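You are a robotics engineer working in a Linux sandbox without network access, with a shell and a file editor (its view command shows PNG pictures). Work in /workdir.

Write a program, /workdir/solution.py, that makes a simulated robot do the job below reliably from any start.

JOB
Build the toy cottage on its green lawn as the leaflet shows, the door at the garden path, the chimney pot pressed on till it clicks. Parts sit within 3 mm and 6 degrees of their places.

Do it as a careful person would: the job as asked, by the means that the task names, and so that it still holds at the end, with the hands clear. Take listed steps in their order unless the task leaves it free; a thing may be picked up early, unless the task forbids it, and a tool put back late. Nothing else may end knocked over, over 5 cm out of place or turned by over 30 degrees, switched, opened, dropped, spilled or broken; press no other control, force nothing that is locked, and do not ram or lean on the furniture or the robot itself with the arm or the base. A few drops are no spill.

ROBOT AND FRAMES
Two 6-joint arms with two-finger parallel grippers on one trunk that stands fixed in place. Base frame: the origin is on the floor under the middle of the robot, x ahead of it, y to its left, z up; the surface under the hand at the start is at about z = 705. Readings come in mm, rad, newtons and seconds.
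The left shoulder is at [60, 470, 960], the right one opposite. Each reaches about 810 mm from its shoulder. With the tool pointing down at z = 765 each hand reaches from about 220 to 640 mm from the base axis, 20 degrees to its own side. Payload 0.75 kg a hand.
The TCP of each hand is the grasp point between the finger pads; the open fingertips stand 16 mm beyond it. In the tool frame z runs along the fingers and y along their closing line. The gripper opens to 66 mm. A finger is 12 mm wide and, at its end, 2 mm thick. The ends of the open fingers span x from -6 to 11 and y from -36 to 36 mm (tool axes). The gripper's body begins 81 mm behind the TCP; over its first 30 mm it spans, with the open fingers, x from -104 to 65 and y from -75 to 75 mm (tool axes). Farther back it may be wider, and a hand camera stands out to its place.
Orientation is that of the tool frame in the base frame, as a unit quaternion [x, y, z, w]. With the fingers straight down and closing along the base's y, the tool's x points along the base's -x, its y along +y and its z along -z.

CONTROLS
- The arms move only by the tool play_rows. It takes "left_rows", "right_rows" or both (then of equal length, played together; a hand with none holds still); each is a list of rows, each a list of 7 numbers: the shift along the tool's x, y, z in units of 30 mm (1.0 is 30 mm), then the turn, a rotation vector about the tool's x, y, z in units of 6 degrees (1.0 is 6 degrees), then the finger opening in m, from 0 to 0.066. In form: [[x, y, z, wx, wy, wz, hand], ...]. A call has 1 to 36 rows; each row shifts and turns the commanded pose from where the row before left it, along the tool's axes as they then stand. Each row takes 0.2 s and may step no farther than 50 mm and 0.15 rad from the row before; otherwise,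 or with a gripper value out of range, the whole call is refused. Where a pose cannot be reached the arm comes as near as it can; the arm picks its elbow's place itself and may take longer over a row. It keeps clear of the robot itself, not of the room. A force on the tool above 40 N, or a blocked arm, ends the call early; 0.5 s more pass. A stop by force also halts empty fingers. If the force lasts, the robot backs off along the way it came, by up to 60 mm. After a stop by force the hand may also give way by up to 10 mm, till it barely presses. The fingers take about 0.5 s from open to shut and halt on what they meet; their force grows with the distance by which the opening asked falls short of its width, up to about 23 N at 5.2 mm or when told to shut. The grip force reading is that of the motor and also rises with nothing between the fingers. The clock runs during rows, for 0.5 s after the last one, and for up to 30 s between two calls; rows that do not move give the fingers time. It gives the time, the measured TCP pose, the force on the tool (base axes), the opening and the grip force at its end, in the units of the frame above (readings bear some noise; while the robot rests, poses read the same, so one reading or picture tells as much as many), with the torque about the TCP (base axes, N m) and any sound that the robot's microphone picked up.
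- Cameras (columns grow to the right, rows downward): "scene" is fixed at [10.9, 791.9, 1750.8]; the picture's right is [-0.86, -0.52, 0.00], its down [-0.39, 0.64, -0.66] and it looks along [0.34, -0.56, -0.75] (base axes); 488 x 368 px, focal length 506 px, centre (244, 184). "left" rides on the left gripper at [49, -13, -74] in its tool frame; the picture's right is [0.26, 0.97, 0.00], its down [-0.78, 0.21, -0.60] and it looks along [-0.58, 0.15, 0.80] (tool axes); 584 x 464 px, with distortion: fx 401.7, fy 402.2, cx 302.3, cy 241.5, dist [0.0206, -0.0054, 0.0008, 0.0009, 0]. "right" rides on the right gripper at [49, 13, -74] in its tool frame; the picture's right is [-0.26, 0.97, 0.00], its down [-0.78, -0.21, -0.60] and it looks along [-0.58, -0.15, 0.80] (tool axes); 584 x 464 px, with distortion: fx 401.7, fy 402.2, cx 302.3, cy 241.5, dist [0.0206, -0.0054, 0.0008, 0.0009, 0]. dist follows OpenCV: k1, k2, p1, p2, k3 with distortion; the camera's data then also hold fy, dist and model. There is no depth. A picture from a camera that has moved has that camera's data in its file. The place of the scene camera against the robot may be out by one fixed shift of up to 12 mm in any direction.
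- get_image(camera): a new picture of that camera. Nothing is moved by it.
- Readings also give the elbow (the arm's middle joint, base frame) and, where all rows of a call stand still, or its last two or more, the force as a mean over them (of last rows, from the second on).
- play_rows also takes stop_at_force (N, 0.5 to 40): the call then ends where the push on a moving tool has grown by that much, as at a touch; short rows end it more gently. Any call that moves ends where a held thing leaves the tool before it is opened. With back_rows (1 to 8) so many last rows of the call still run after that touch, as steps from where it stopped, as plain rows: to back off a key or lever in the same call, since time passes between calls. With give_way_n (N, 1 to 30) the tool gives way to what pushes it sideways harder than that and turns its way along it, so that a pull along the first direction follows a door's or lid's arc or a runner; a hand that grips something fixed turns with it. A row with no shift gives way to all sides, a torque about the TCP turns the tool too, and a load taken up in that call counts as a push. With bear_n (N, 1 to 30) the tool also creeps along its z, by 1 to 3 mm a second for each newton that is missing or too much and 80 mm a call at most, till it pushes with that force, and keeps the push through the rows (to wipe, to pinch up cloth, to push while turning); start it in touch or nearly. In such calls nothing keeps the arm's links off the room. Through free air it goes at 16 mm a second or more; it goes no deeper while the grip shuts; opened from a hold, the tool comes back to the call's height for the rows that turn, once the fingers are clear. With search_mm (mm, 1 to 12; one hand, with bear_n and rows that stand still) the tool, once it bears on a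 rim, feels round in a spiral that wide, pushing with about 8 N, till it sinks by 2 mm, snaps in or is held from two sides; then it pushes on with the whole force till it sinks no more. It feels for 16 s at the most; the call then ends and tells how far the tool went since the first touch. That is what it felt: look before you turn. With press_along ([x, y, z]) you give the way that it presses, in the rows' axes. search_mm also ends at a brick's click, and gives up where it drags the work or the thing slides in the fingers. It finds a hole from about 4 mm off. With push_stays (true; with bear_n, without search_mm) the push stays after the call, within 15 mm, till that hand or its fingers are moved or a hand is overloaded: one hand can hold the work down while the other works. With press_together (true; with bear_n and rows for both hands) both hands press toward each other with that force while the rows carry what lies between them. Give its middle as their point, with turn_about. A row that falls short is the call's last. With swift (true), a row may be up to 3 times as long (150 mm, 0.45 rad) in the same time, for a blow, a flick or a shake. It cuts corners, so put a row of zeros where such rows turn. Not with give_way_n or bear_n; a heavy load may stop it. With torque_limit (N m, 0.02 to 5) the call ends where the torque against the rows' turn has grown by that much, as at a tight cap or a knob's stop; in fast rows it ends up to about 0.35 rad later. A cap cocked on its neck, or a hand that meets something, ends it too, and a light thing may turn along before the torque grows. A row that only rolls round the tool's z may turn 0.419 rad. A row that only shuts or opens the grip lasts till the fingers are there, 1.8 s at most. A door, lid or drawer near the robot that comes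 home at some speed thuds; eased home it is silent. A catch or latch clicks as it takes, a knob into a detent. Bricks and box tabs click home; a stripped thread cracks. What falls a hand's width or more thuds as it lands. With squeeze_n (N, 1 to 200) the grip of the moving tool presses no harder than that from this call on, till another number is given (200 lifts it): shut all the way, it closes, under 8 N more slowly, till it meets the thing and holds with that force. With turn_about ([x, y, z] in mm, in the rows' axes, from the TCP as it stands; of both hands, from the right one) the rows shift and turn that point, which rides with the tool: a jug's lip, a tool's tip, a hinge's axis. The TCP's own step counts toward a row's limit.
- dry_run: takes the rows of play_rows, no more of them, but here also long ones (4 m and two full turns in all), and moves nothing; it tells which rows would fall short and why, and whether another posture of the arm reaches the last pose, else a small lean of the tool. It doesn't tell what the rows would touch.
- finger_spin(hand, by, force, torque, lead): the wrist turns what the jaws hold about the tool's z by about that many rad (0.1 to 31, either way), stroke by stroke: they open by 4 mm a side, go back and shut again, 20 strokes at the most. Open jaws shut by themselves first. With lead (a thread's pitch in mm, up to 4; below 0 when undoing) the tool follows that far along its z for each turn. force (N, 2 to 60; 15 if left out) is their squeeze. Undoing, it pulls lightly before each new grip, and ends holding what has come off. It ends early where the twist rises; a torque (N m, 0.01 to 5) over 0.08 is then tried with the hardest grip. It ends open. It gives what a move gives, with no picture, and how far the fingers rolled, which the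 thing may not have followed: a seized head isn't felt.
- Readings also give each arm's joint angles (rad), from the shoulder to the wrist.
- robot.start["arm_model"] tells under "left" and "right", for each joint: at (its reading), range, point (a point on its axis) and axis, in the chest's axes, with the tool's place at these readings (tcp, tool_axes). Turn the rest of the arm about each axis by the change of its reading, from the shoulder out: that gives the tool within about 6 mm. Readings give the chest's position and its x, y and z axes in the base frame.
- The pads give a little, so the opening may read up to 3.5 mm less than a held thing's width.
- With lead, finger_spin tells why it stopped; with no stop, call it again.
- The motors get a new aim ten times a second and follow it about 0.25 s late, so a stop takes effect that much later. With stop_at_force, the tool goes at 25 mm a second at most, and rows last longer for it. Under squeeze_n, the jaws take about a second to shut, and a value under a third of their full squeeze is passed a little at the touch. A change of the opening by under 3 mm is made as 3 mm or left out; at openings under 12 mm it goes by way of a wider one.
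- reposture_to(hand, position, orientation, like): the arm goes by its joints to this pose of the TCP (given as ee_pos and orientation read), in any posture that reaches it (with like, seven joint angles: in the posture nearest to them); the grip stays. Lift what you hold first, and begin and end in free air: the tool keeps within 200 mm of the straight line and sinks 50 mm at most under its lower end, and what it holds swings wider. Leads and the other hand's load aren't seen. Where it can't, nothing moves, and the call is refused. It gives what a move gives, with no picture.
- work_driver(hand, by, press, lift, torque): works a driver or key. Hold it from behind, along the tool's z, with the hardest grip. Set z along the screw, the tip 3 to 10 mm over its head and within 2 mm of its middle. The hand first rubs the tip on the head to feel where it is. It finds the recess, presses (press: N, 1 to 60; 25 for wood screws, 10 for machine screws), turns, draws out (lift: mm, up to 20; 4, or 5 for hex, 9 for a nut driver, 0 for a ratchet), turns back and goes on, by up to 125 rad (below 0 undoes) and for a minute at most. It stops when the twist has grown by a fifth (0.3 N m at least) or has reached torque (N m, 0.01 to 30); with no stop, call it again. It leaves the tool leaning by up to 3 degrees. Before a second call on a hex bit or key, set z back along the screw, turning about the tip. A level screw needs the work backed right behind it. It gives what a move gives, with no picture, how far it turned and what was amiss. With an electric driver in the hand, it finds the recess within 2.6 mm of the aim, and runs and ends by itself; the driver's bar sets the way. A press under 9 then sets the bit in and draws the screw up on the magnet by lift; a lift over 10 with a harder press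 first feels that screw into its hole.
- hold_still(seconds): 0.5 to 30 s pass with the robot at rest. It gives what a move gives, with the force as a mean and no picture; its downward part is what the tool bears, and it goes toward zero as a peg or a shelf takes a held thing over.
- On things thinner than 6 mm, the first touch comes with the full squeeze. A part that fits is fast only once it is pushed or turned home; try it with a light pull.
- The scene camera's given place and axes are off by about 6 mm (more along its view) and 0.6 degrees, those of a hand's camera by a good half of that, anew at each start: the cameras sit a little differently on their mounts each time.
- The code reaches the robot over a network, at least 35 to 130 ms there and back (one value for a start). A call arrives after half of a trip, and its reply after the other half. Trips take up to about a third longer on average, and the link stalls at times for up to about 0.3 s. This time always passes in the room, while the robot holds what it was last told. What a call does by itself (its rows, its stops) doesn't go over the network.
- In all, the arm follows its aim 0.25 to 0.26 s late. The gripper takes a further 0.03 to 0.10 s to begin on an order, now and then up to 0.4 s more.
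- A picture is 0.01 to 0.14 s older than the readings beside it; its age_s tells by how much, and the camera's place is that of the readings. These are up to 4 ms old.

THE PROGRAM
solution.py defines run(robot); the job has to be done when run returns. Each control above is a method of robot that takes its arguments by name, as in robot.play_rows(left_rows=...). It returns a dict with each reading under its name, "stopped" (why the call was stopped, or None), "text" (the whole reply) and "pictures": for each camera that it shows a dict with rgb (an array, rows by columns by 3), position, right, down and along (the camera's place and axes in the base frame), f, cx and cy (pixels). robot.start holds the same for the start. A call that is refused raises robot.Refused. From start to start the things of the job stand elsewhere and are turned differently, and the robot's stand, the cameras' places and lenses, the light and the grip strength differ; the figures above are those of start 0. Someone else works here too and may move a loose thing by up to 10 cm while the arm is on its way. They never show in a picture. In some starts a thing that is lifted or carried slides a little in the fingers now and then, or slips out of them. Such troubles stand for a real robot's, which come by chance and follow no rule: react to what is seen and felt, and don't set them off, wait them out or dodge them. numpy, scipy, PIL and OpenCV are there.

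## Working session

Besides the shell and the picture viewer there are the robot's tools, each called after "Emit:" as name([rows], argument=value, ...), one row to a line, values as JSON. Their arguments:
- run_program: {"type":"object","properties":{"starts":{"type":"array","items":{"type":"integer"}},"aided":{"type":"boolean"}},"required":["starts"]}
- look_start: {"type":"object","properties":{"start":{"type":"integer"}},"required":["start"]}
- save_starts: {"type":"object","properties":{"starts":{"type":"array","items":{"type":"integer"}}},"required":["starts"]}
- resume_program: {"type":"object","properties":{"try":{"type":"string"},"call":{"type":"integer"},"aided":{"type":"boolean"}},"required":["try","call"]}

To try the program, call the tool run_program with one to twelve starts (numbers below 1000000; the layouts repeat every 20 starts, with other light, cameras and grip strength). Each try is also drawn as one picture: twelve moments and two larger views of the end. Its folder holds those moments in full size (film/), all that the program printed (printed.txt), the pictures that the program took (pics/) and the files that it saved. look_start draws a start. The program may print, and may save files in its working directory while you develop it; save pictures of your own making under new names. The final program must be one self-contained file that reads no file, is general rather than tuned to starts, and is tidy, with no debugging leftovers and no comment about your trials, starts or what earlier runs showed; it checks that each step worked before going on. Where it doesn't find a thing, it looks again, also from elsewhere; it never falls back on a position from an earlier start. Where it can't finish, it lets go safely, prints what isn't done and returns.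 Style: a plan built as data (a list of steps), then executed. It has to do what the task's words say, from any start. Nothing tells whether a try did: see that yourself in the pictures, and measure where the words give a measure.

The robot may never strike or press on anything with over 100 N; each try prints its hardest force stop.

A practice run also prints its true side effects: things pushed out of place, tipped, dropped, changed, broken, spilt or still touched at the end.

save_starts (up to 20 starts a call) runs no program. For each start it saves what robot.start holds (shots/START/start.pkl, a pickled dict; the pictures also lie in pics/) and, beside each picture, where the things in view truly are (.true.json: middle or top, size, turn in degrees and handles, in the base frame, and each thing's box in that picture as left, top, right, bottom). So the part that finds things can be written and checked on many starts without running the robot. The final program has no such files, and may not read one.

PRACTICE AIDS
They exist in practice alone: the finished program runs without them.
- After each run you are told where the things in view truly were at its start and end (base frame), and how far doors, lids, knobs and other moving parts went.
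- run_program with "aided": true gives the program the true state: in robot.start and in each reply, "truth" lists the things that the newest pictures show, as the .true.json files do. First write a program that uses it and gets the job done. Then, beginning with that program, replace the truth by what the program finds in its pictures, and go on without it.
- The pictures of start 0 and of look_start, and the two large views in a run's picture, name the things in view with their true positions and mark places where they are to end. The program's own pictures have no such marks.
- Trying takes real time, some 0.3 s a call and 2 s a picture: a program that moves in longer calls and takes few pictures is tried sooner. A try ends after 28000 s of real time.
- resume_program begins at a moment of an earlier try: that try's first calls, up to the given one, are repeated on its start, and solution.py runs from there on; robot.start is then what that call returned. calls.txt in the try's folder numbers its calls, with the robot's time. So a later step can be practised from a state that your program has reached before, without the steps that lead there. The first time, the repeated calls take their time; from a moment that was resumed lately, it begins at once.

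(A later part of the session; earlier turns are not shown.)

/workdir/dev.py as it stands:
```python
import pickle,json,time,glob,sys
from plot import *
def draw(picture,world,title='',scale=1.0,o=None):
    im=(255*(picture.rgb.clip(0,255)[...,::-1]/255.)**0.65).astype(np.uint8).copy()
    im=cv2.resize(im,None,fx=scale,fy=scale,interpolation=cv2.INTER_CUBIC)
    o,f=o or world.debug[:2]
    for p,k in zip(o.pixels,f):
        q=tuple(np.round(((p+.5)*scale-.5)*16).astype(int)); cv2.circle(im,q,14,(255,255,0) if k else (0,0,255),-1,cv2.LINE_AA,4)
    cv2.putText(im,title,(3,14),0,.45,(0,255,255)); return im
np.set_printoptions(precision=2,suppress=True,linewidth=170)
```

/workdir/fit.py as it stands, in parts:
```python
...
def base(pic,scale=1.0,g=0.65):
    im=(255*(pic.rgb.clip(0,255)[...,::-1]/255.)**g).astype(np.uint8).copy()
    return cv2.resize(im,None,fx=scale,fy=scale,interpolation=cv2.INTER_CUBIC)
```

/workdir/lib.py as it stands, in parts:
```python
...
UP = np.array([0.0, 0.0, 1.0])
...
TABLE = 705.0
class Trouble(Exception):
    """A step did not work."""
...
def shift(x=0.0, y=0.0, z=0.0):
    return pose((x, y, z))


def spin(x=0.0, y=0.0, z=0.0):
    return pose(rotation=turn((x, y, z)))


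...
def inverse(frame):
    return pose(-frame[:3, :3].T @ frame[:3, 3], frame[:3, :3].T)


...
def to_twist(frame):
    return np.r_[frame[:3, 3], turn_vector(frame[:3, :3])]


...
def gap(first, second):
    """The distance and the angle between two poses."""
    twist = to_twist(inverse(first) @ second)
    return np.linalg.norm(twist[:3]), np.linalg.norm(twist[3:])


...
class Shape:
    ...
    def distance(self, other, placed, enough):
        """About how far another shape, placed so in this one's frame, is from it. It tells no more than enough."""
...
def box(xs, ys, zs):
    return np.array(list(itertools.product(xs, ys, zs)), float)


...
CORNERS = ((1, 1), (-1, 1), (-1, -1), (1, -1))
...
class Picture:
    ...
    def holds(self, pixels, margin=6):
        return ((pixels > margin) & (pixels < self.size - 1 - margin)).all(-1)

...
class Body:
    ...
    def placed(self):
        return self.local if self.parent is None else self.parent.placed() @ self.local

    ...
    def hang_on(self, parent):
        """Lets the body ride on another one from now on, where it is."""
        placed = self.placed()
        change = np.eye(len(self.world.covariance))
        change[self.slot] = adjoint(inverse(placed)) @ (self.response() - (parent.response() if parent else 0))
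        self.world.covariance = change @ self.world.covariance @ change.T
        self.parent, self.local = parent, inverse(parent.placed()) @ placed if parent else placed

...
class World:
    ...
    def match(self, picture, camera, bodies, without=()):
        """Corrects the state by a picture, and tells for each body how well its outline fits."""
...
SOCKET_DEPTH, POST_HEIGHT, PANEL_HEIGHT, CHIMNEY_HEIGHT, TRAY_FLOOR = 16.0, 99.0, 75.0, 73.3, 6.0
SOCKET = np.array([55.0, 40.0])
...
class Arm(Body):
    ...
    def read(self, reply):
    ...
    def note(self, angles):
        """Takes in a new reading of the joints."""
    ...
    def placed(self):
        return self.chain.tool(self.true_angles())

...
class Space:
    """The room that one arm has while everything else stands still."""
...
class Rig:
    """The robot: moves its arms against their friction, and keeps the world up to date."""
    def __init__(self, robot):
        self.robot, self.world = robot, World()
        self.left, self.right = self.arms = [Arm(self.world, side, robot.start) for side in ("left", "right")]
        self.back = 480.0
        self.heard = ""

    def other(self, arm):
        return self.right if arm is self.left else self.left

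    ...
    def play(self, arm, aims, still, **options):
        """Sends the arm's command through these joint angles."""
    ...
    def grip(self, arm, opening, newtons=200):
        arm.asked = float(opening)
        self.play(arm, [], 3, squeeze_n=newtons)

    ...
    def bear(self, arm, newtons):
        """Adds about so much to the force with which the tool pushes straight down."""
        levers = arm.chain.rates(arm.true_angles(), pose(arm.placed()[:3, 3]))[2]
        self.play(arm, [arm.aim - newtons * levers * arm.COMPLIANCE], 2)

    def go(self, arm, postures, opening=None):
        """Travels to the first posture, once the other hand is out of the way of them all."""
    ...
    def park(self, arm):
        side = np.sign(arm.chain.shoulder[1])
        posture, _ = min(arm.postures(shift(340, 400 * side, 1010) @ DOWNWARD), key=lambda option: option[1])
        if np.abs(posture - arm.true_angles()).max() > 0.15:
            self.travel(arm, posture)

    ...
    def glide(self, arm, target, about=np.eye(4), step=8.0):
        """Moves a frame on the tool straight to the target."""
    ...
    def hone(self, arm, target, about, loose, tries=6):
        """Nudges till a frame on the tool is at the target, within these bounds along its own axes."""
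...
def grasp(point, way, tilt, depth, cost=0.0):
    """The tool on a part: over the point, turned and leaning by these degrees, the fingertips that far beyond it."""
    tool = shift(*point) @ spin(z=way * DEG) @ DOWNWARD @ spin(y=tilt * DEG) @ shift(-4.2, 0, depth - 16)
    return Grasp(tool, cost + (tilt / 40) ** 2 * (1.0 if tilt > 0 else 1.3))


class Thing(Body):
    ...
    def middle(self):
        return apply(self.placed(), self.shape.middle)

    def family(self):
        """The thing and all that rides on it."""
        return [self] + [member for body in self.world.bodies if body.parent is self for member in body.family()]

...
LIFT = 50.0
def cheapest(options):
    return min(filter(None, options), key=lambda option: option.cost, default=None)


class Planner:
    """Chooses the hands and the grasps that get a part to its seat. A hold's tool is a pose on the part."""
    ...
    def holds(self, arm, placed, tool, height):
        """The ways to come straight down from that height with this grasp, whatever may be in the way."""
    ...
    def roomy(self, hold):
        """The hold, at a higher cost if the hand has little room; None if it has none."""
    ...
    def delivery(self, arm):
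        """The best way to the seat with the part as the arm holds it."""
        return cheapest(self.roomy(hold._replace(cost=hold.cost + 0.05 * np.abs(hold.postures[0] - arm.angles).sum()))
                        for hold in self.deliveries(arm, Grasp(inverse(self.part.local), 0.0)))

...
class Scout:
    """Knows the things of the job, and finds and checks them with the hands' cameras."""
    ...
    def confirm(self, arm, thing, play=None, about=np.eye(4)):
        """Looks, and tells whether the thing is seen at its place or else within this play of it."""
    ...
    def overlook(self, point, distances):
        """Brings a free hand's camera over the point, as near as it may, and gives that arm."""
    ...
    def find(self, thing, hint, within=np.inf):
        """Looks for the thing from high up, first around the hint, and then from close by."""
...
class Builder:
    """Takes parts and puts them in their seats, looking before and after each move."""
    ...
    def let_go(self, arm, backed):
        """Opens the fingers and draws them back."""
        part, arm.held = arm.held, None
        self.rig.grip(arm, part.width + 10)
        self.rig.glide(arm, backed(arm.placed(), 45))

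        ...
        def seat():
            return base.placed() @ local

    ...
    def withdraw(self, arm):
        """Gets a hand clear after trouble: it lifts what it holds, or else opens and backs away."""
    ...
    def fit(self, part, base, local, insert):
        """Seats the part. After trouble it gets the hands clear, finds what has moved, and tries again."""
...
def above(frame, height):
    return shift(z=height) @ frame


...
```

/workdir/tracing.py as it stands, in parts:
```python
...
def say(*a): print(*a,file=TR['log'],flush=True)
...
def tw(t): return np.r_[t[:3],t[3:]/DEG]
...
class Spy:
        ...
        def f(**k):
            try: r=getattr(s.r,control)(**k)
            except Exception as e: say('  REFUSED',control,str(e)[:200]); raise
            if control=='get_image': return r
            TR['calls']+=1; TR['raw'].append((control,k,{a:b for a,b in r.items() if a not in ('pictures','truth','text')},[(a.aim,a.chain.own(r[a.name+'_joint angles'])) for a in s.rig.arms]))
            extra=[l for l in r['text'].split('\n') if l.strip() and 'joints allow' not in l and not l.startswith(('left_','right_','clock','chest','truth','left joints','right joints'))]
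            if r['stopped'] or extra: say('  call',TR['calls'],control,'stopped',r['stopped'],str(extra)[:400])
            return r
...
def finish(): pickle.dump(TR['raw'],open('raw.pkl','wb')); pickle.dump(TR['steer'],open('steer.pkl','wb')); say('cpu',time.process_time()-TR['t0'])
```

```bash
cd /workdir && cat src/g_z_planner.py; cat ex10.py aid.py tracing.py tr.sh; wc -l dev.py
```

```text
# ---------------------------------------------------------------- choosing how to carry a part

Hold = namedtuple("Hold", "cost arm tool postures")
Relay = namedtuple("Relay", "cost giver meeting taker")
LIFT = 50.0


def cheapest(options):
    return min(filter(None, options), key=lambda option: option.cost, default=None)


class Planner:
    """Chooses the hands and the grasps that get a part to its seat. A hold's tool is a pose on the part."""

    RELAY_COST = 3.5

    def __init__(self, rig, part, seat):
        self.rig, self.part, self.seat = rig, part, seat
        self.rooms = {}

    def holds(self, arm, placed, tool, height):
        """The ways to come straight down from that height with this grasp, whatever may be in the way."""
        result = []
        for twin in self.part.twins:
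            for bottom, bottom_cost in arm.postures(placed @ twin @ tool):
                result += [Hold((bottom_cost + top_cost) / 2, arm, twin @ tool, np.linspace(top, bottom, 3))
                           for top, top_cost in arm.postures(shift(z=height) @ placed @ twin @ tool)
                           if np.abs(top - bottom).max() < 1.0]
        return result

    def pickups(self, arm, grasp):
        return [hold._replace(cost=0.6 * hold.cost + 0.3 * grasp.cost)
                for hold in self.holds(arm, self.part.placed(), grasp.tool, LIFT)]

    def deliveries(self, arm, grasp):
        return [hold._replace(cost=hold.cost + 0.7 * grasp.cost)
                for hold in self.holds(arm, self.seat, grasp.tool, self.part.hover)]

    def roomy(self, hold):
        """The hold, at a higher cost if the hand has little room; None if it has none."""
        key = hold.postures.tobytes()
        if key not in self.rooms:
            space = Space(self.rig, hold.arm, [self.rig.other(hold.arm), self.part], self.part.width + 12)
            self.rooms[key] = space.clearance(hold.postures[2])
            if self.rooms[key] > 0.5:
                self.rooms[key] = min(self.rooms[key], *map(space.clearance, hold.postures[:2]))
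        room = self.rooms[key]
        return hold._replace(cost=hold.cost + max(0.0, 1 - room / 4)) if room > 0.5 else None

    def delivery(self, arm):
        """The best way to the seat with the part as the arm holds it."""
        return cheapest(self.roomy(hold._replace(cost=hold.cost + 0.05 * np.abs(hold.postures[0] - arm.angles).sum()))
                        for hold in self.deliveries(arm, Grasp(inverse(self.part.local), 0.0)))

    def pickup(self):
        """The best hold by which to take the part, to be seated by the same hand or else by the other one."""
        pairs, takes = [], []
        for arm, grasp in itertools.product(self.rig.arms, self.part.grasps):
            pickups = self.pickups(arm, grasp)
            takes += pickups
            pairs += [(take.cost + put.cost + 0.05 * np.abs(put.postures[0] - take.postures[0]).sum(), take, put)
                      for put in (self.deliveries(arm, grasp) if pickups else ()) for take in pickups]
        best = Hold(np.inf, None, None, None)
        for cost, take, put in sorted(pairs, key=lambda pair: pair[0]):
            if cost < best.cost and self.roomy(take) and self.roomy(put):
                cost += self.roomy(take).cost - take.cost + self.roomy(put).cost - put.cost
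                best = cheapest([best, take._replace(cost=cost)])
        if best.cost > self.RELAY_COST:
            relay = self.relay(takes, 7.0)
            if relay:
                best = cheapest([best, relay.giver._replace(cost=relay.cost + self.RELAY_COST - 2)])
        if best.arm is None:
            raise Trouble(f"no hand reaches both the {self.part.name} and its place")
        return best

    def relay(self, takes, margin):
        """The best way to hand the part over, from one of these holds. Its taker's postures lead to the meeting."""
        puts = {arm: [put for grasp in self.part.grasps for put in self.deliveries(arm, grasp)]
                for arm in {self.rig.other(take.arm) for take in takes}}
        pairs = [(take.cost + put.cost, take, put, twin @ put.tool) for take in takes
                 for put in puts[self.rig.other(take.arm)] for twin in self.part.twins
                 if take.tool[:3, 2] @ twin[:3, :3] @ put.tool[:3, 2] < 0.45]
        relays = []
        for cost, take, put, tool in sorted(pairs, key=lambda pair: pair[0]):
            if len(relays) < 6 and self.side_by_side(take, tool, margin) and self.roomy(put) \
                    and (take.arm.held or self.roomy(take)):
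                relay = self.meeting(take, tool)
                relays.append(relay and relay._replace(cost=cost + relay.cost))
        return cheapest(relays)

    def side_by_side(self, take, tool, margin):
        """Whether the other hand has room on the part at this tool pose."""
        pieces, between = take.arm.pieces(self.part.width + 12), inverse(take.tool) @ tool
        return np.linalg.norm(between[:3, 3]) > 12 and all(
            one.distance(other, inverse(local) @ between @ other_local, 30) > margin + spare + other_spare
            for (one, local, spare), (other, other_local, other_spare) in itertools.product(pieces[::-1], repeat=2))

    def meeting(self, take, tool):
        """The best place for two hands to hold the part at once, between the shoulders."""
        giver, taker = take.arm, self.rig.other(take.arm)
        along = unit(take.tool[:3, 2] + tool[:3, 2])
        across = unit(tool[:3, 2] - take.tool[:3, 2]) * np.sign(giver.chain.shoulder[1])
        middle = pose((take.tool[:3, 3] + tool[:3, 3]) / 2, np.column_stack([np.cross(across, along), across, along]))
        relays = []
        for x, y, roll, pitch in itertools.product((320, 380), (-50, 0, 50), (-20, 0, 20), (0, 20, 40)):
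            placed = shift(x, y, 960) @ spin(x=roll * DEG) @ DOWNWARD @ spin(y=-pitch * DEG) @ inverse(middle)
            relays += [Relay((giver_cost + taker_cost) / 2, take, giver_posture, Hold(0.0, taker, tool, [taker_posture]))
                       for giver_posture, giver_cost in giver.postures(placed @ take.tool)
                       for taker_posture, taker_cost in taker.postures(placed @ tool @ shift(z=-LIFT))]
        return cheapest(relays)
def run(robot):
  try:
    job=aid_setup(robot); rig=job.rig; b=Builder(job); L=job.lawn; S=rig.left.chain.shoulder
    job.look(job.overlook(job.rack.middle(),(400,450)))
    job.look(job.overlook(L.middle(),(300,350,400)))
    seats=sorted([shift(55*x,40*y,-16) for x,y in CORNERS],key=lambda s:-np.linalg.norm((L.placed()@s)[:3,3]-S))
    steps=[(p,L,s,b.plant) for p,s in zip(job.posts,seats)]+[(job.panels[i],L,s,b.slide_in) for i,s in ((2,shift(0,40,0)),(0,shift(55,0,0)@spin(z=np.pi/2)),(3,shift(-55,0,0)@spin(z=np.pi/2)),(1,shift(0,-40,0)))]+[(job.roof,L,shift(z=75),b.sink),(job.pot,job.roof,shift(z=73.3),b.cap)]
    for s in steps:
        say('=====',s[0].name)
        if s[0] is job.pot: job.find(job.pot,job.pot.middle())
        b.fit(*s)
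    for a in rig.arms: rig.park(a)
  except Exception:
    import traceback; say(traceback.format_exc())
  finally: finish()
def aid_setup(robot,pot=True):
    job=Scout(Rig(robot)); rig=job.rig; sp=spreads(1,.3,.3,1)
    job.lawn.put(None,true_pose(truth(robot,'lawn')[0],22),sp)
    tr=max(truth(robot,'tray'),key=lambda t:t['centre'][1]); job.rack.put(None,true_pose(tr),sp)
    job.roof.put(None,true_pose(truth(robot,'roof')[0]),sp)
    rig.back=job.rack.local[0,3]+150
    for t in truth(robot,'pot'):
        job.pot.put(None,pose(t['centre'],about_z(t['yaw']*DEG)@about_y(t['tilt']*DEG))@shift(z=-12),spreads(1,1,2,2))
    return job
# ---- development tracing
TR={'raw':[],'n':0,'steer':[],'calls':0,'truth':None,'log':open('trace.txt','w'),'t0':time.process_time()}
def say(*a): print(*a,file=TR['log'],flush=True)
note=say
def tw(t): return np.r_[t[:3],t[3:]/DEG]
_match=World.match
def match(self,picture,camera,bodies,*a,**k):
    before=[b.placed() for b in bodies]; self.debug=None
    r=_match(self,picture,camera,bodies,*a,**k); TR['n']+=1
    txt=' '.join('%s %.2f/%d'%(b.name,m.share,m.count) for b,m in r.items() if m.count>2)
    say('  match d%03d call %d'%(TR['n'],TR['calls']),camera.parent.name,txt)
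    if self.debug and not TR.get('quiet'): cv2.imwrite('d%03d.jpg'%TR['n'],draw(picture,self,'%d %s'%(TR['n'],txt)),[1,90])
    return r
World.match=match
class Spy:
    def __init__(s,robot,rig): s.r=robot; s.rig=rig; s.Refused=robot.Refused; s.start=robot.start
    def __getattr__(s,control):
        def f(**k):
            try: r=getattr(s.r,control)(**k)
            except Exception as e: say('  REFUSED',control,str(e)[:200]); raise
            if control=='get_image': return r
            TR['calls']+=1; TR['raw'].append((control,k,{a:b for a,b in r.items() if a not in ('pictures','truth','text')},[(a.aim,a.chain.own(r[a.name+'_joint angles'])) for a in s.rig.arms]))
            extra=[l for l in r['text'].split('\n') if l.strip() and 'joints allow' not in l and not l.startswith(('left_','right_','clock','chest','truth','left joints','right joints'))]
            if r['stopped'] or extra: say('  call',TR['calls'],control,'stopped',r['stopped'],str(extra)[:400])
            return r
        return f
_init=Rig.__init__
def init(self,robot): _init(self,robot); self.robot=Spy(robot,self)
Rig.__init__=init
_shoot=Rig.shoot
def shoot(self,arm):
    TR['calls']+=1; p=_shoot(self,arm); TR['raw'].append(('shoot',arm.name,p.given,[(a.aim,a.angles) for a in self.arms])); return p
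Rig.shoot=shoot
_steer=Rig.steer
def steer(self,arm,goals,*a,**k):
    a0,aim0=arm.angles,arm.aim; r=_steer(self,arm,goals,*a,**k); TR['steer'].append((arm.name,a0,aim0,goals[-1],arm.aim,arm.angles,arm.load,len(goals),arm.force)); return r
Rig.steer=steer
def truth(robot,name):
    return [t for t in robot.start['truth'] if name in t['name']]
def true_pose(t,dz=0): return pose((t['centre'][0],t['centre'][1],t['foot_top_z'][0]+dz),about_z(t['yaw']*DEG))
def finish(): pickle.dump(TR['raw'],open('raw.pkl','wb')); pickle.dump(TR['steer'],open('steer.pkl','wb')); say('cpu',time.process_time()-TR['t0'])
#!/bin/bash
for d in /workdir/runs/$1*; do echo "#### $d"; grep -v '^  match\|^  File\|^    \|^   spot' $d/trace.txt | cut -c1-${2:-170}; done
10 dev.py
```

```bash
cd /workdir && cat src/h_job.py
```

```text
# ---------------------------------------------------------------- finding things

class Lost(Trouble):
    """A thing is not where it was believed to be."""

    def __init__(self, thing):
        super().__init__(f"the {thing.name} is not where it was")
        self.thing = thing


class Scout:
    """Knows the things of the job, and finds and checks them with the hands' cameras."""

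    def __init__(self, rig):
        self.rig, self.world = rig, rig.world
        world = rig.world
        self.lawn = Thing(world, "lawn", lawn_shape(), "green", [(shift(z=22), 1)], 0.3)
        self.rack = Thing(world, "rack", rack_shape(), "yellow", [(np.eye(4), 1)], 0.3)
        self.posts = [make_post(world) for _ in POST_SLOTS]
        self.panels = [make_panel(world, *kind) for kind in ((69, "white"), (99, "yellow"), (99, "blue"), (69, "white"))]
        self.roof, self.pot = make_roof(world), make_pot(world)
        self.parts = [*self.posts, *self.panels, self.roof, self.pot]
        for post, slot in zip(self.posts, POST_SLOTS):
            post.put(self.rack, slot, spreads(0.6, 0.2, 0.4, 1.5))
        for panel, slot in zip(self.panels, PANEL_SLOTS):
            panel.put(self.rack, slot, spreads(0.8, 0.2, 1.5, 0.7))
        for arm in rig.arms:
            world.match(arm.picture, arm.camera, arm.fingers)

    def look(self, arm):
        """Matches all things in a new picture of the arm's camera. What doesn't fit is left out."""
        picture, before = self.rig.shoot(arm), self.world.snapshot()
        matches = self.world.match(picture, arm.camera, [self.lawn, *self.parts, *arm.fingers])
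        fitting = [body for body, match in matches.items() if match.count < 8 or match.share > 0.35]
        if len(fitting) < len(matches):
            self.world.restore(before)
            matches.update(self.world.match(picture, arm.camera, fitting))
        return matches

    def confirm(self, arm, thing, play=None, about=np.eye(4)):
        """Looks, and tells whether the thing is seen at its place or else within this play of it."""
        match = self.look(arm)[thing]
        if match.share < 0.6 and play is not None:
            before = self.world.snapshot()
            thing.loosen(play, about)
            wider = self.world.match(arm.picture, arm.camera, thing.family())[thing]
            if wider.count > 8 and wider.share > max(0.55, match.share + 0.2):
                return True
            self.world.restore(before)
        return match.count < 8 or match.share > 0.35

    def allow_for_pushes(self):
        """Work on the cottage shifts the lawn a little, and its parts within their play."""
        self.lawn.loosen(spreads(0.4, 0.0, 0.0, 0.2))
        for part in self.lawn.family()[1:]:
            part.loosen(spreads(0.2, 0.1, 0.4, 0.3))

    def overlook(self, point, distances):
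        """Brings a free hand's camera over the point, as near as it may, and gives that arm."""
        rig, options = self.rig, []
        for arm in [arm for arm in rig.arms if not arm.held]:
            for (rank, distance), lean, roll in itertools.product(enumerate(distances), (0, 15, 30), range(0, 360, 20)):
                away = point - arm.chain.shoulder
                axes = about_z(np.arctan2(away[1], away[0])) @ about_y(np.pi - lean * DEG) @ about_z(roll * DEG)
                options += [(cost + rank + lean / 30 + np.linalg.norm(away) / 200 + 0.1 * np.abs(posture - arm.angles).sum(),
                             arm, posture) for posture, cost
                            in arm.postures(pose(point - distance * axes[:, 2], axes) @ inverse(arm.camera.local))]
        for _, arm, posture in sorted(options, key=lambda option: option[0]):
            if Space(rig, arm, [rig.other(arm)], 66).clearance(posture) > 19:
                rig.go(arm, [posture], 66)
                return arm
        raise Trouble("no hand gets a view")

    def spot(self, thing, arm):
        """Searches the arm's last picture for the thing, and puts it where it fits best."""
        rig, world, family = self.rig, self.world, thing.family()
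        search, figure = Search(world, arm.picture, arm.camera, family), thing.figure()
        finds = [find for rest, turns in thing.rests
                 for find in search.places(figure, thing.colour, shift(z=TABLE) @ rest, turns,
                                           lambda seed: seed[0] < rig.back)]
        finds = sorted([find for find in finds if find.score > 0.18], key=lambda find: -find.score)
        before, best, tried = world.snapshot(), (0.5, None), []
        for find in [find for find in finds if find.score > 0.65 * finds[0].score]:
            for placed in [find.placed] + thing.look_alikes(find.placed):
                if any(gap(placed, old)[0] < 5 and gap(placed, old)[1] < 0.3 for old in tried):
                    continue
                tried.append(placed)
                thing.put(None, placed, np.zeros(6))
                about = thing.upright()
                thing.loosen(spreads(40, thing.unsure, thing.unsure / 2, 30), about)
                thing.tie(arm.camera, about, placed @ about, spreads(2 + 0.02 * figure.radius, 100, 50, 5))
                matches = world.match(arm.picture, arm.camera, family + arm.fingers)
                count = sum(matches[member].count for member in family)
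                share = sum(matches[member].share * matches[member].count for member in family) / (count + 3)
                note('   spot',thing.name,'%.2f'%find.score,np.round(thing.middle()),np.round(thing.placed()[:3,2],2),int(yaw_of(thing.placed())/DEG),'%.2f'%share)
                best = max(best, (share, world.snapshot()), key=lambda option: option[0])
                world.restore(before)
        world.restore(best[1] or before)
        return best[1] is not None

    def find(self, thing, hint, within=np.inf):
        """Looks for the thing from high up, first around the hint, and then from close by."""
        hint, before = np.r_[hint[:2], TABLE], (thing.parent, thing.local)
        lookouts = [point for point in box((300, 450), range(-480, 481, 160), (TABLE,))
                    if np.linalg.norm(point - hint) < within]
        for point in [hint] + sorted(lookouts, key=lambda point: np.linalg.norm(point - hint)):
            for distances in ((420, 470), 125 + 1.3 * thing.shape.radius + np.array([0, 45, 100, 170])):
                arm = self.overlook(point, distances)
                thing.put(None, NOWHERE, np.zeros(6))
                self.look(arm)
                if not self.spot(thing, arm):
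                    break
                point = thing.middle()
            else:
                if thing is self.rack:
                    self.rig.back = point[0] + 150
                return arm
            thing.put(*before, spreads(2, 1, 1, 2))
        raise Trouble(f"the {thing.name} is nowhere to be seen")

    def find_again(self, thing):
        """Finds a thing that has moved, either with what it stands on or by itself."""
        hint = thing.middle()
        if thing.parent:
            with suppress(Trouble):
                base = thing.root()
                if self.confirm(self.find(base, base.middle(), 200), thing, spreads(3, 2, 3, 6), thing.upright()):
                    return
        self.find(thing, hint)


# ---------------------------------------------------------------- the work

class Builder:
    """Takes parts and puts them in their seats, looking before and after each move."""

    ATTEMPTS = 7
    SLIDE = np.array([1.5, 0.05, 2.0, 0.1 * DEG, 2.5 * DEG, 0.1 * DEG])

    def __init__(self, scout):
        self.scout, self.rig, self.world = scout, scout.rig, scout.world

    def close_on(self, part, hold, backed):
        """Shuts the fingers on the part. The function gives the tool's pose at a distance before its goal."""
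        rig, arm = self.rig, hold.arm
        rig.go(arm, hold.postures, part.width + 12)
        for distance, loose in ((25, spreads(1.2, 2.0, 1.0, 1.0)), (0, spreads(0.7, 0.8, 0.8, 0.8))):
            if not self.scout.confirm(arm, part, spreads(4, 2, 3, 6), part.upright()):
                raise Lost(part)
            target = backed(part.placed() @ hold.tool, distance)
            rig.glide(arm, target)
            rig.hone(arm, target, np.eye(4), loose, 3)
        rig.grip(arm, 0)
        note('gripped', arm.opening, tw(to_twist(inverse(target) @ arm.placed())))
        if abs(arm.opening - part.width + 1) > 2.5:
            raise Lost(part)
        part.put(arm, inverse(hold.tool), np.array([1, 0.3, 1, 0.5 * DEG, 1.5 * DEG, 0.5 * DEG]), hold.tool)
        arm.held = part

    def check_hold(self, arm):
        """Sees how the part lies in the fingers now."""
        part = arm.held
        if arm.opening < part.width / 2:
            raise Lost(part)
        part.loosen(self.SLIDE, inverse(part.local))
        self.scout.confirm(arm, part, 5 * self.SLIDE, inverse(part.local))

    def watch(self, arm):
        """Looks at the held part with both cameras."""
        self.check_hold(arm)
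        self.scout.look(self.rig.other(arm))

    def let_go(self, arm, backed):
        """Opens the fingers and draws them back."""
        part, arm.held = arm.held, None
        self.rig.grip(arm, part.width + 10)
        self.rig.glide(arm, backed(arm.placed(), 45))

    def fetch(self, part, seat):
        """Gets the part into a hand that can put it in the seat, and gives that delivery."""
        rig = self.rig
        if part.parent not in rig.arms:
            hold = Planner(rig, part, seat()).pickup()
            note('pickup', hold.arm.name, '%.1f' % hold.cost, tw(to_twist(hold.tool)))
            self.close_on(part, hold, above)
            rig.glide(hold.arm, above(hold.arm.placed(), LIFT))
            self.check_hold(hold.arm)
        for _ in range(3):
            arm, planner = part.parent, Planner(rig, part, seat())
            put = planner.delivery(arm)
            relay = None if put and put.cost < 2.5 else planner.relay([Hold(0.0, arm, inverse(part.local), None)], 3.0)
            if put and (not relay or put.cost < relay.cost + 1):
                return put
            if not relay:
                break
            note('relay', '%.1f' % relay.cost, tw(to_twist(relay.taker.tool)))
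            rig.go(arm, [relay.meeting])
            self.check_hold(arm)
            self.close_on(part, relay.taker, behind)
            self.let_go(arm, behind)
            self.check_hold(part.parent)
        raise Trouble(f"no hand gets the {part.name} to its place")

    def post_watch(self, put, base, seat):
        """Sets the free hand where it sees best how the other one brings the part to the seat."""
        rig, arm, watcher, part = self.rig, put.arm, self.rig.other(put.arm), put.arm.held
        space, focus = Space(rig, watcher, opening=66), above(seat, part.entry)
        for posture in put.postures:
            space.mind(posture)
        with arm.imagined(arm.chain.nearest(above(focus, 5) @ inverse(part.local), put.postures[1])):
            known = self.world.insight(arm.picture, arm.camera, [part, base], focus)
            posture = rig.vantage(watcher, [part, base], focus, spreads(0.4, 1.2, 0.5, 0.6), space, known)
        note('vantage', posture)
        if posture is not None:
            with suppress(NoWay):
                rig.travel(watcher, posture)
                rig.grip(watcher, 66)

    def align(self, arm, target, about, loose):
        """Brings a frame on the held part to where the target function says, as both cameras see it."""
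        part = arm.held
        self.rig.glide(arm, above(target(), 8), part.local @ about)
        for attempt in range(5):
            self.watch(arm)
            miss = np.abs(to_twist(inverse(part.placed() @ about) @ target()))
            note('align', attempt, tw(miss))
            if np.linalg.norm(miss[:3]) > 4:
                self.rig.glide(arm, above(target(), 1.5), part.local @ about)
            self.rig.hone(arm, target(), part.local @ about, loose, 4)
            if attempt and (miss < 3 * loose).all():
                return
        raise Trouble(f"the {part.name} can't be lined up")

    def ease(self, arm, stages, about, loose):
        """Leads a frame on the held part through these poses, and makes sure that nothing holds it up."""
        for first, last in zip(stages, stages[1:]):
            self.rig.creep(arm, first, last, arm.held.local @ about, loose)
            note('ease', tw(to_twist(inverse(last) @ arm.held.placed() @ about)), arm.force)
            if (arm.held.placed() @ about - last)[2, 3] > 3.5:
                raise Trouble(f"the {arm.held.name} is caught")

    def lower(self, arm, target):
        """Lowers the held part along its guides."""
        self.rig.glide(arm, target, arm.held.local, 6.0)
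        note('lower', tw(to_twist(inverse(target) @ arm.held.placed())), arm.force)
        if (arm.held.placed() - target)[2, 3] > 5.0:
            raise Trouble(f"the {arm.held.name} is stuck")

    def check_entry(self, arm, seat, height, aside):
        """Makes sure that the held part has gone in: it is no higher over the seat and no farther aside than this."""
        self.watch(arm)
        miss = to_twist(inverse(seat()) @ arm.held.placed())
        note('entered', tw(miss))
        if miss[2] > height or np.linalg.norm(miss[:2]) > aside:
            raise Trouble(f"the {arm.held.name} has not gone in")

    def plant(self, arm, seat):
        """Lowers a post into its socket in a soft grip, which lets the socket's bevel lead it."""
        entry = arm.held.entry
        self.align(arm, lambda: above(seat(), entry + 3), np.eye(4), spreads(0.6, 1.5, 0.6, 0.7))
        self.rig.grip(arm, 0, 2.5)
        self.ease(arm, [above(seat(), entry + 2), above(seat(), entry - 7)], np.eye(4), spreads(0.4, 1.2, 0.7, 0.7))
        self.check_entry(arm, seat, entry - 3.5, 6)
        self.lower(arm, above(seat(), -1))

    def slide_in(self, arm, seat):
        """Leads a panel into the grooves, one lower corner before the other, and down."""
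        panel = arm.held
        half = panel.shape.high[0]

        def gate():
            tops = apply(inverse(seat()), self.post_tops())
            one, other = (tops[np.linalg.norm(tops[:, :2] - (way * half, 0), axis=1).argmin()] for way in (1, -1))
            return seat() @ shift(*(one + other) / 2) @ spin(z=(one - other)[1] / (one - other)[0])

        def corner(way, inward, height, rise):
            return gate() @ shift(way * (half - inward), 0, height) @ spin(y=way * rise / (2 * half))

        way = max((1, -1), key=lambda way: arm.chain.stretch(
            corner(way, 2, 3, 7) @ shift(-way * half) @ inverse(panel.local)))
        about, loose = shift(way * half), np.array([0.8, 0.4, 1.2, 0.8 * DEG, 0.7 * DEG, 0.4 * DEG])
        self.align(arm, lambda: corner(way, 2, 3, 7), about, 1.3 * loose)
        stages = ((2, 2, 7), (2, -4.5, 7), (-1, -4.5, 7), (-1, -6, 1.5), (0, -10, 0))
        self.ease(arm, [corner(way, *stage) for stage in stages], about, loose)
        self.check_entry(arm, seat, panel.entry - 6, 5)
        for height in (55, 30, 10, -1):
            self.lower(arm, above(seat(), height))

    def post_tops(self):
        return np.array([apply(post.placed(), (0, 0, POST_HEIGHT)) for post in self.scout.posts])

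    def sink(self, arm, seat):
        """Lowers the roof straight onto the posts, however they lean."""
        entry = arm.held.entry

        def over(height):
            tops = apply(inverse(seat()), self.post_tops())[:, :2]
            holes = np.sign(tops) * SOCKET
            yaw = (holes[:, 0] * tops[:, 1] - holes[:, 1] * tops[:, 0]).sum() / (holes ** 2).sum()
            return seat() @ shift(*tops.mean(0), height) @ spin(z=yaw)

        self.align(arm, lambda: over(entry + 3.5), np.eye(4), spreads(0.6, 1.5, 0.6, 0.5))
        self.ease(arm, [over(entry + 2.5), over(entry - 4), over(0)], np.eye(4), spreads(0.4, 1.2, 0.6, 0.4))
        self.check_entry(arm, seat, entry - 3.5, 4)

    def cap(self, arm, seat):
        """Sets the pot on the chimney's peg, and pushes it on as far as the fingers hold it."""
        rig, pot = self.rig, arm.held
        loose = spreads(0.3, 1.0, 1.2, 8)
        self.align(arm, lambda: above(seat(), pot.entry + 2.5), np.eye(4), 1.3 * loose)
        rig.heard = ""
        self.ease(arm, [above(seat(), pot.entry + 1.5), above(seat(), pot.entry - 4.5)], np.eye(4), loose)
        self.check_entry(arm, seat, pot.entry - 2, 3)
        self.ease(arm, [above(seat(), pot.entry - 4.5), seat()], np.eye(4), loose)
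        for _ in range(7):
            if rig.heard:
                break
            rig.bear(arm, 3)
            note('bear', tw(to_twist(inverse(seat()) @ pot.placed())), arm.force, rig.heard)

    def attempt(self, part, base, local, insert):
        """Takes the part from wherever it is, puts it in its seat, which lies so on the base, and checks it."""
        rig, scout = self.rig, self.scout
        put = self.fetch(part, lambda: base.placed() @ local)
        arm, watcher = put.arm, rig.other(put.arm)
        local = local @ put.tool @ part.local
        note('put', arm.name, '%.1f' % put.cost, tw(to_twist(put.tool)))

        def seat():
            return base.placed() @ local

        rig.go(arm, put.postures)
        self.post_watch(put, base, seat())
        self.check_hold(arm)
        if not scout.confirm(watcher, base.root(), spreads(3, 0.1, 0.05, 2)):
            raise Lost(base.root())
        insert(arm, seat)
        part.put(base, local, spreads(0.6, 2.0, 0.7, 1.2))
        self.let_go(arm, above)
        scout.allow_for_pushes()
        seen = [scout.confirm(each, part, spreads(3, 8, 4, 4)) for each in (watcher, arm)]
        miss = to_twist(inverse(local) @ part.local)
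        note('SEATED', part.name, seen, tw(miss), tw(part.doubt(base)))
        if not any(seen):
            raise Lost(part)
        if np.linalg.norm(miss[:3]) > 2.4 or np.linalg.norm(miss[3:5]) > 4 * DEG:
            raise Trouble(f"the {part.name} is not in its seat")
        part.tie(base, np.eye(4), seat(), spreads(0.5, 0.2, 0.8, 1.5))

    def withdraw(self, arm):
        """Gets a hand clear after trouble: it lifts what it holds, or else opens and backs away."""
        rig, part = self.rig, arm.held
        if arm.aim is None:
            rig.relax(arm)
        if part:
            rig.grip(arm, 0)
            if arm.opening < part.width / 2:
                arm.held = None
                part.put(None, NOWHERE @ part.placed(), np.zeros(6))
            else:
                part.loosen(2 * self.SLIDE, inverse(part.local))
        elif arm.asked == 0:
            rig.grip(arm, min(arm.opening + 12, 66))
        space = Space(rig, arm)
        for _ in range(5):
            if space.clearance(arm.true_angles()) > 10:
                break
            ways = [backed(arm.placed(), 30) for backed in ((above,) if arm.held else (above, behind))]
            rig.glide(arm, max(ways, key=lambda tool: space.clearance(arm.chain.nearest(tool, arm.true_angles()))))

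    def fit(self, part, base, local, insert):
        """Seats the part. After trouble it gets the hands clear, finds what has moved, and tries again."""
        trouble = None
        for _ in range(self.ATTEMPTS):
            try:
                if trouble:
                    self.recover(part, trouble)
                return self.attempt(part, base, local, insert)
            except Trouble as new:
                print(f"{part.name}: {new}")
                note('TROUBLE', new)
                trouble = new
        raise trouble

    def recover(self, part, trouble):
        for arm in sorted(self.rig.arms, key=lambda arm: arm.held is not None):
            self.withdraw(arm)
        self.scout.allow_for_pushes()
        if isinstance(trouble, Lost) and trouble.thing.root() not in self.rig.arms:
            self.scout.find_again(trouble.thing)
        if part.middle()[2] < 0:
            self.scout.find(part, part.middle())


def above(frame, height):
    return shift(z=height) @ frame


def behind(tool, distance):
    return tool @ shift(z=-distance)
```

```bash
cd /workdir && ls shots | tr '\n' ' '; ls shots/0 shots/0/pics; cat dev.py; python3 - <<'E'
import cv2,numpy as np,glob
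fs=sorted(glob.glob('shots/*/pics/*scene.png'),key=lambda f:int(f.split('/')[1]))[:6]
ims=[cv2.imread(f) for f in fs]
cv2.imwrite('v/scenes.png',np.vstack([np.hstack(ims[:3]),np.hstack(ims[3:])]))
E
```

```text
0 1 10 11 12 13 14 15 16 17 18 19 2 3 4 5 6 7 8 9 shots/0:
pics
start.pkl

shots/0/pics:
000_left.json
000_left.png
000_left.true.json
000_right.json
000_right.png
000_right.true.json
000_scene.json
000_scene.png
000_scene.true.json
import pickle,json,time,glob,sys
from plot import *
def draw(picture,world,title='',scale=1.0,o=None):
    im=(255*(picture.rgb.clip(0,255)[...,::-1]/255.)**0.65).astype(np.uint8).copy()
    im=cv2.resize(im,None,fx=scale,fy=scale,interpolation=cv2.INTER_CUBIC)
    o,f=o or world.debug[:2]
    for p,k in zip(o.pixels,f):
        q=tuple(np.round(((p+.5)*scale-.5)*16).astype(int)); cv2.circle(im,q,14,(255,255,0) if k else (0,0,255),-1,cv2.LINE_AA,4)
    cv2.putText(im,title,(3,14),0,.45,(0,255,255)); return im
np.set_printoptions(precision=2,suppress=True,linewidth=170)
```

View /workdir/v/scenes.png

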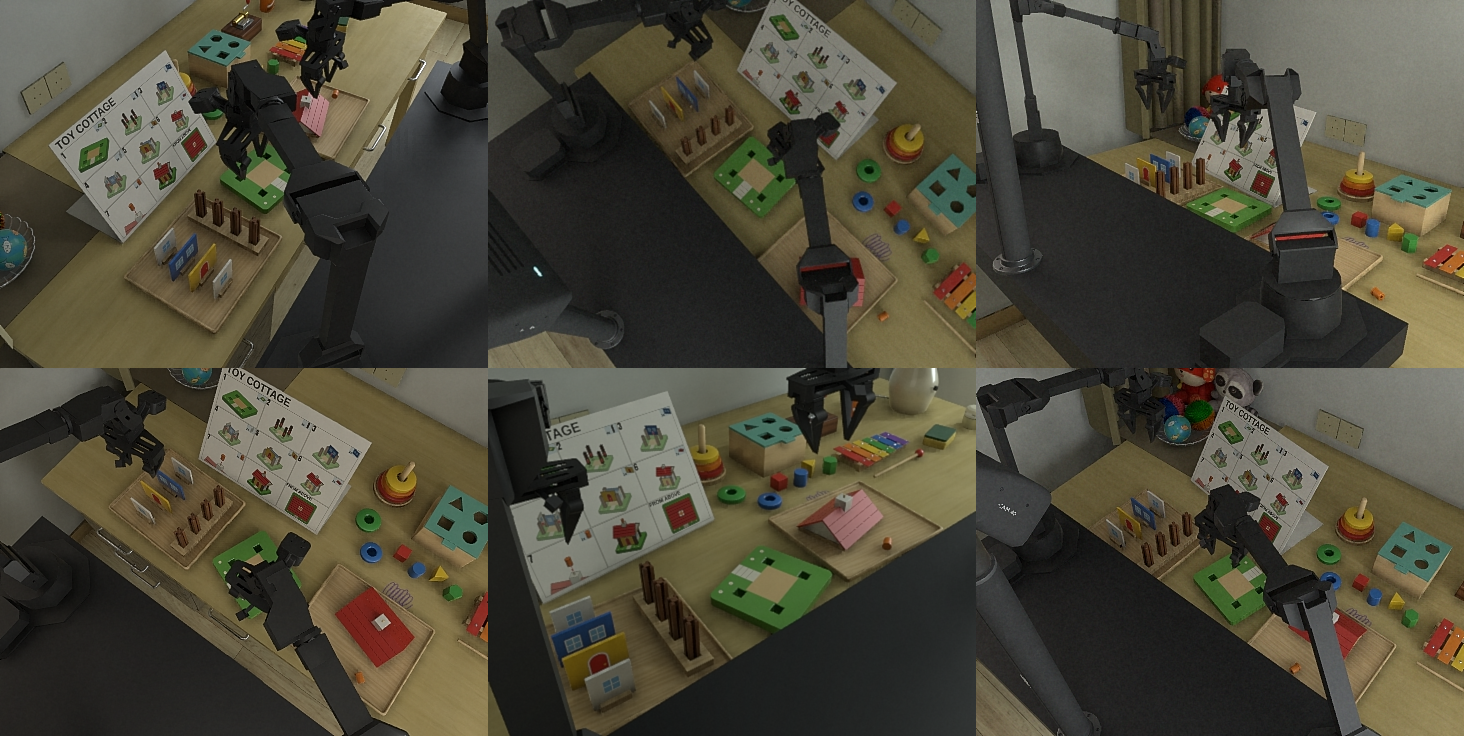

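```bash
cd /workdir && ./tr.sh 022 200 | sed -n '/===== pot/,/cpu/p'
```

```text
===== pot
pickup right 1.0 [-11.56   0.     9.77 137.89  -0.   115.7 ]
gripped 16.9 [-0.03 -0.09 -0.3  -0.12  0.24 -0.12]
put right 0.8 [-11.51   3.21   8.84 128.17 -16.46 110.46]
  REFUSED reposture_to it found no way there; nothing moved
vantage [ 0.49  0.27  1.82  0.71  1.11 -1.58]
align 0 [0.5  0.65 5.61 0.03 0.34 0.  ]
align 1 [0.15 0.82 0.96 0.18 0.2  0.15]
ease [ 0.01 -0.48 -0.01  0.36  0.26  0.12] [ -7.8 -10.3   4.9]
entered [-0.15 -0.25  4.13  0.36  0.37  0.15]
ease [ 0.89 -0.28  1.92  0.17 -0.07  0.46] [-8.1 -9.8  7.8]
bear [ 1.08 -0.84  1.8   0.1  -0.18  0.4 ] [-3.5 -6.   5.8] 
bear [ 1.17 -1.07  1.56  0.26 -0.18  0.3 ] [-3.4 -3.7 10.1] 
bear [ 1.05 -1.    1.5   0.25 -0.3   0.41] [-3.6 -3.5  9.3] 
bear [ 0.92 -1.06  1.43  0.15 -0.33  0.45] [-0.2 -0.3 12.4] 
bear [ 0.93 -1.16  1.33  0.51 -0.34  0.34] [-2.2 -1.9 14.6] 
  call 416 play_rows stopped None ['heard: snap']
bear [ 0.93 -0.97  0.08  0.66 -0.25  0.33] [-2.4 -3.  16. ] snap
SEATED pot [np.True_, np.True_] [ 0.32  0.01  0.64  0.01  0.08 -0.02] [0.37 0.18 0.25 0.54 0.78 1.24]
cpu 25.505471482
===== pot
pickup right 0.5 [-11.13   0.    15.85 163.14  -0.    76.07]
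gripped 18.2 [ 0.89  1.26 -0.35 -0.05  0.29  0.17]
put right 0.5 [   9.52    5.78   16.77   33.2  -124.38   16.18]
vantage [1.03 0.21 1.53 0.32 1.   1.05]
align 0 [0.24 0.62 6.72 0.14 0.15 0.09]
align 1 [0.56 0.36 0.   0.11 0.27 0.25]
ease [-0.35  0.53 -1.59  0.24  0.09  0.17] [-4.4 -4.1  3.7]
entered [-0.51  0.2   2.79  0.05  0.52  0.16]
ease [0.11 0.15 1.94 0.08 0.16 0.13] [-11.6  -9.1   4.8]
bear [0.13 0.08 1.9  0.02 0.08 0.13] [-3.5 -2.7  7.2] 
bear [ 0.02 -0.08  1.68  0.07 -0.09  0.05] [-3.8 -3.6  9.5] 
bear [ 0.03 -0.19  1.59  0.18 -0.49 -0.1 ] [-4.6 -4.3 12. ] 
  call 466 play_rows stopped None ['heard: snap']
bear [ 0.03 -0.13  0.48  0.07 -0.68 -0.03] [ 6.9  3.3 15.2] snap
  call 467 play_rows stopped None ["right hand out of reach, approached as far as the arm can: row 1 (row 1: the arm can't take that pose from this posture; short by 0.0 mm and 0.052 rad)"]
SEATED pot [np.True_, np.True_] [-0.13 -0.07  0.66 -0.04  0.28 -0.  ] [0.32 0.26 0.44 0.57 0.66 1.24]
cpu 28.913529940999997
```

```bash
cd /workdir && cp -r src old/src_c && python3 - <<'E'
import re
p='src/h_job.py'; s=open(p).read()
s=s.replace('''        matches = self.world.match(picture, arm.camera, [self.lawn, *self.parts, *arm.fingers])
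''','''        things = [thing for thing in (self.lawn, *self.parts) if thing.known()]
        matches = self.world.match(picture, arm.camera, things + arm.fingers)
''')
s=s.replace('''        for _ in range(7):
            if rig.heard:
                break
            rig.bear(arm, 3)
            note('bear', tw(to_twist(inverse(seat()) @ pot.placed())), arm.force, rig.heard)
''','''        self.press(arm, 3.0)

    def press(self, arm, give):
        """Pushes down ever harder, till the pot clicks or the tool has sunk by so much, and then eases off."""
        rig, eased, height = self.rig, arm.aim, arm.placed()[2, 3]
        for _ in range(16):
            if "snap" in rig.heard or arm.force[2] > 33 or arm.placed()[2, 3] < height - give:
                break
            rig.bear(arm, 3)
            note('bear', arm.placed()[2, 3] - height, arm.force, rig.heard)
        rig.play(arm, [eased], 1)

    def press_home(self):
        """Presses the pot on with the fingertips, unless it has clicked already."""
        rig, pot = self.rig, self.scout.pot
        for _ in range(3):
            if "snap" in rig.heard:
                return
            with suppress(Trouble):
                planner = Planner(rig, pot, pot.placed())
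                hold = cheapest(planner.roomy(hold) for arm in rig.arms
                                for hold in planner.holds(arm, pot.placed(), grasp((0, 0, 24), 0, 0, 0).tool, LIFT))
                if not hold:
                    break
                self.approach(pot, hold._replace(tool=above(hold.tool, 1.5)), above, 12)
                self.press(hold.arm, 8.0)
            for arm in rig.arms:
                self.withdraw(arm)
        if "snap" not in rig.heard:
            raise Trouble("the pot has not clicked")
''')
s=s.replace('''    def close_on(self, part, hold, backed):
        """Shuts the fingers on the part. The function gives the tool's pose at a distance before its goal."""
        rig, arm = self.rig, hold.arm
        rig.go(arm, hold.postures, part.width + 12)
''','''    def approach(self, part, hold, backed, opening):
        """Brings a hand to the part. The function gives the tool's pose at a distance before its goal."""
        rig, arm = self.rig, hold.arm
        rig.go(arm, hold.postures, opening)
''')
s=s.replace('''            rig.hone(arm, target, np.eye(4), loose, 3)
        rig.grip(arm, 0)
        note('gripped', arm.opening, tw(to_twist(inverse(target) @ arm.placed())))
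''','''            rig.hone(arm, target, np.eye(4), loose, 3)

    def close_on(self, part, hold, backed):
        """Shuts the fingers on the part."""
        arm = hold.arm
        self.approach(part, hold, backed, part.width + 12)
        self.rig.grip(arm, 0)
        note('gripped', arm.opening, tw(to_twist(inverse(part.placed() @ hold.tool) @ arm.placed())))
''')
s=s.replace('''    def fit(self, part, base, local, insert):
        """Seats the part. After trouble it gets the hands clear, finds what has moved, and tries again."""
        trouble = None
''','''    def fit(self, part, base, seats, insert):
        """Puts the part in the farthest free seat. After trouble it finds what has moved, and tries again."""
        free = [seat for seat in seats if all(gap(seat, other.local)[0] > 10 for other in base.family()[1:])]
        local = max(free, key=lambda seat: np.linalg.norm((base.placed() @ seat)[:3, 3] - part.middle()))
        trouble = None
''')
s=s.replace('''        if part.middle()[2] < 0:
            self.scout.find(part, part.middle())
''','''        if not part.known():
            self.scout.find(part, part.middle())

    def put_aside(self, arm):
        """Stands the held part on a free spot of the table."""
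        rig, part = self.rig, arm.held
        still = Space(rig, arm).still
        spots = box(rig.back - np.arange(60, 250, 30), range(-450, 451, 30), (TABLE + TRAY_FLOOR,))
        for spot in map(pose, sorted(spots, key=lambda spot: np.linalg.norm(spot - part.middle()))):
            free = all(shape.distance(part.shape, back @ above(spot, 3), 3) > 2 for shape, back, _ in still)
            put = free and Planner(rig, part, spot).delivery(arm)
            if put:
                rig.go(arm, put.postures)
                rig.glide(arm, above(spot, -TRAY_FLOOR / 2) @ put.tool)
                break
        part.hang_on(None)
        self.let_go(arm, above)

    def stand_down(self):
        """Leaves both hands empty and clear of the work."""
        for arm in self.rig.arms:
            with suppress(Trouble):
                self.withdraw(arm)
                if arm.held:
                    self.put_aside(arm)
        for arm in self.rig.arms:
            with suppress(Trouble):
                self.rig.park(arm)
''')
s=s.replace('''

# ---------------------------------------------------------------- the work
''','''
    def inspect(self):
        """Looks over the finished cottage, and makes sure that all that shows of it is in its place."""
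        arm = self.overlook(self.roof.middle(), (260, 320, 380))
        amiss = [part.name for part in self.lawn.family() if not self.confirm(arm, part)]
        if amiss:
            raise Trouble(f"not seen in place: {', '.join(amiss)}")


# ---------------------------------------------------------------- the work
''')
open(p,'w').write(s)
p='src/g_parts.py'; s=open(p).read()
s=s.replace('''    def family(self):''','''    def known(self):
        return self.middle()[2] > TABLE / 2

    def family(self):''')
open(p,'w').write(s)
p='src/f_rig.py'; s=open(p).read()
s=s.replace("self.back = 480.0","self.back = 520.0")
open(p,'w').write(s)
E
cat > src/i_plan.py <<'E'


# ---------------------------------------------------------------- the plan

Step = namedtuple("Step", "words action arguments")


def make_plan(scout, builder):
    """The steps of the leaflet. The lawn's y points away from the garden path."""
    lawn, roof, pot = scout.lawn, scout.roof, scout.pot
    one_side, door, back, other_side = scout.panels
    sockets = [shift(*SOCKET * corner, -SOCKET_DEPTH) for corner in CORNERS]
    sides = [shift(way * SOCKET[0]) @ spin(z=np.pi / 2) for way in (1, -1)]
    left, ahead, right = ((400, y) for y in (320, 0, -320))
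    return [
        Step("find the rack", scout.find, (scout.rack, left)),
        Step("find the roof", scout.find, (roof, right)),
        Step("find the lawn", scout.find, (lawn, ahead)),
        *[Step(f"stand post {number} in a socket", builder.fit, (post, lawn, sockets, builder.plant))
          for number, post in enumerate(scout.posts, 1)],
        Step("slide in the back wall", builder.fit, (back, lawn, [shift(y=SOCKET[1])], builder.slide_in)),
        Step("slide in one side wall", builder.fit, (one_side, lawn, sides, builder.slide_in)),
        Step("slide in the other side wall", builder.fit, (other_side, lawn, sides, builder.slide_in)),
        Step("slide in the door at the path", builder.fit, (door, lawn, [shift(y=-SOCKET[1])], builder.slide_in)),
        Step("set the roof on", builder.fit, (roof, lawn, [shift(z=PANEL_HEIGHT)], builder.sink)),
        Step("find the chimney pot", scout.find, (pot, right)),
        Step("set the pot on the chimney", builder.fit, (pot, roof, [shift(z=CHIMNEY_HEIGHT)], builder.cap)),
        Step("press the pot on till it clicks", builder.press_home, ()),
        Step("check the cottage", scout.inspect, ()),
    ]


def run(robot):
    scout = Scout(Rig(robot))
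    builder = Builder(scout)
    plan = make_plan(scout, builder)
    for number, step in enumerate(plan):
        note('=====', step.words)
        try:
            step.action(*step.arguments)
        except (Trouble, robot.Refused) as trouble:
            print(f"Gave up: {trouble}.")
            print("Not done:", "; ".join(left.words for left in plan[number:]))
            note('GAVE UP', trouble)
            break
    else:
        print("The cottage is built.")
    builder.stand_down()
E
cat > ex11.py <<'E'
_run=run
def run(robot):
  try: _run(robot)
  except Exception:
    import traceback; say(traceback.format_exc()); print('CRASH')
  finally: finish()
E
cat > build.sh <<'E'
#!/bin/bash
# usage: build.sh [experiment.py]  -> solution.py
cd /workdir; cat src/*.py > lib.py
if [ -n "$1" ]; then cat lib.py dev.py tracing.py aid.py $1 | grep -v '^from plot' > solution.py
else grep -v '^ *note(\|self\.debug' lib.py > solution.py; fi
E
./build.sh ex11.py; python3 -c "import ast;ast.parse(open('solution.py').read())"
```

```text
(no output)
```

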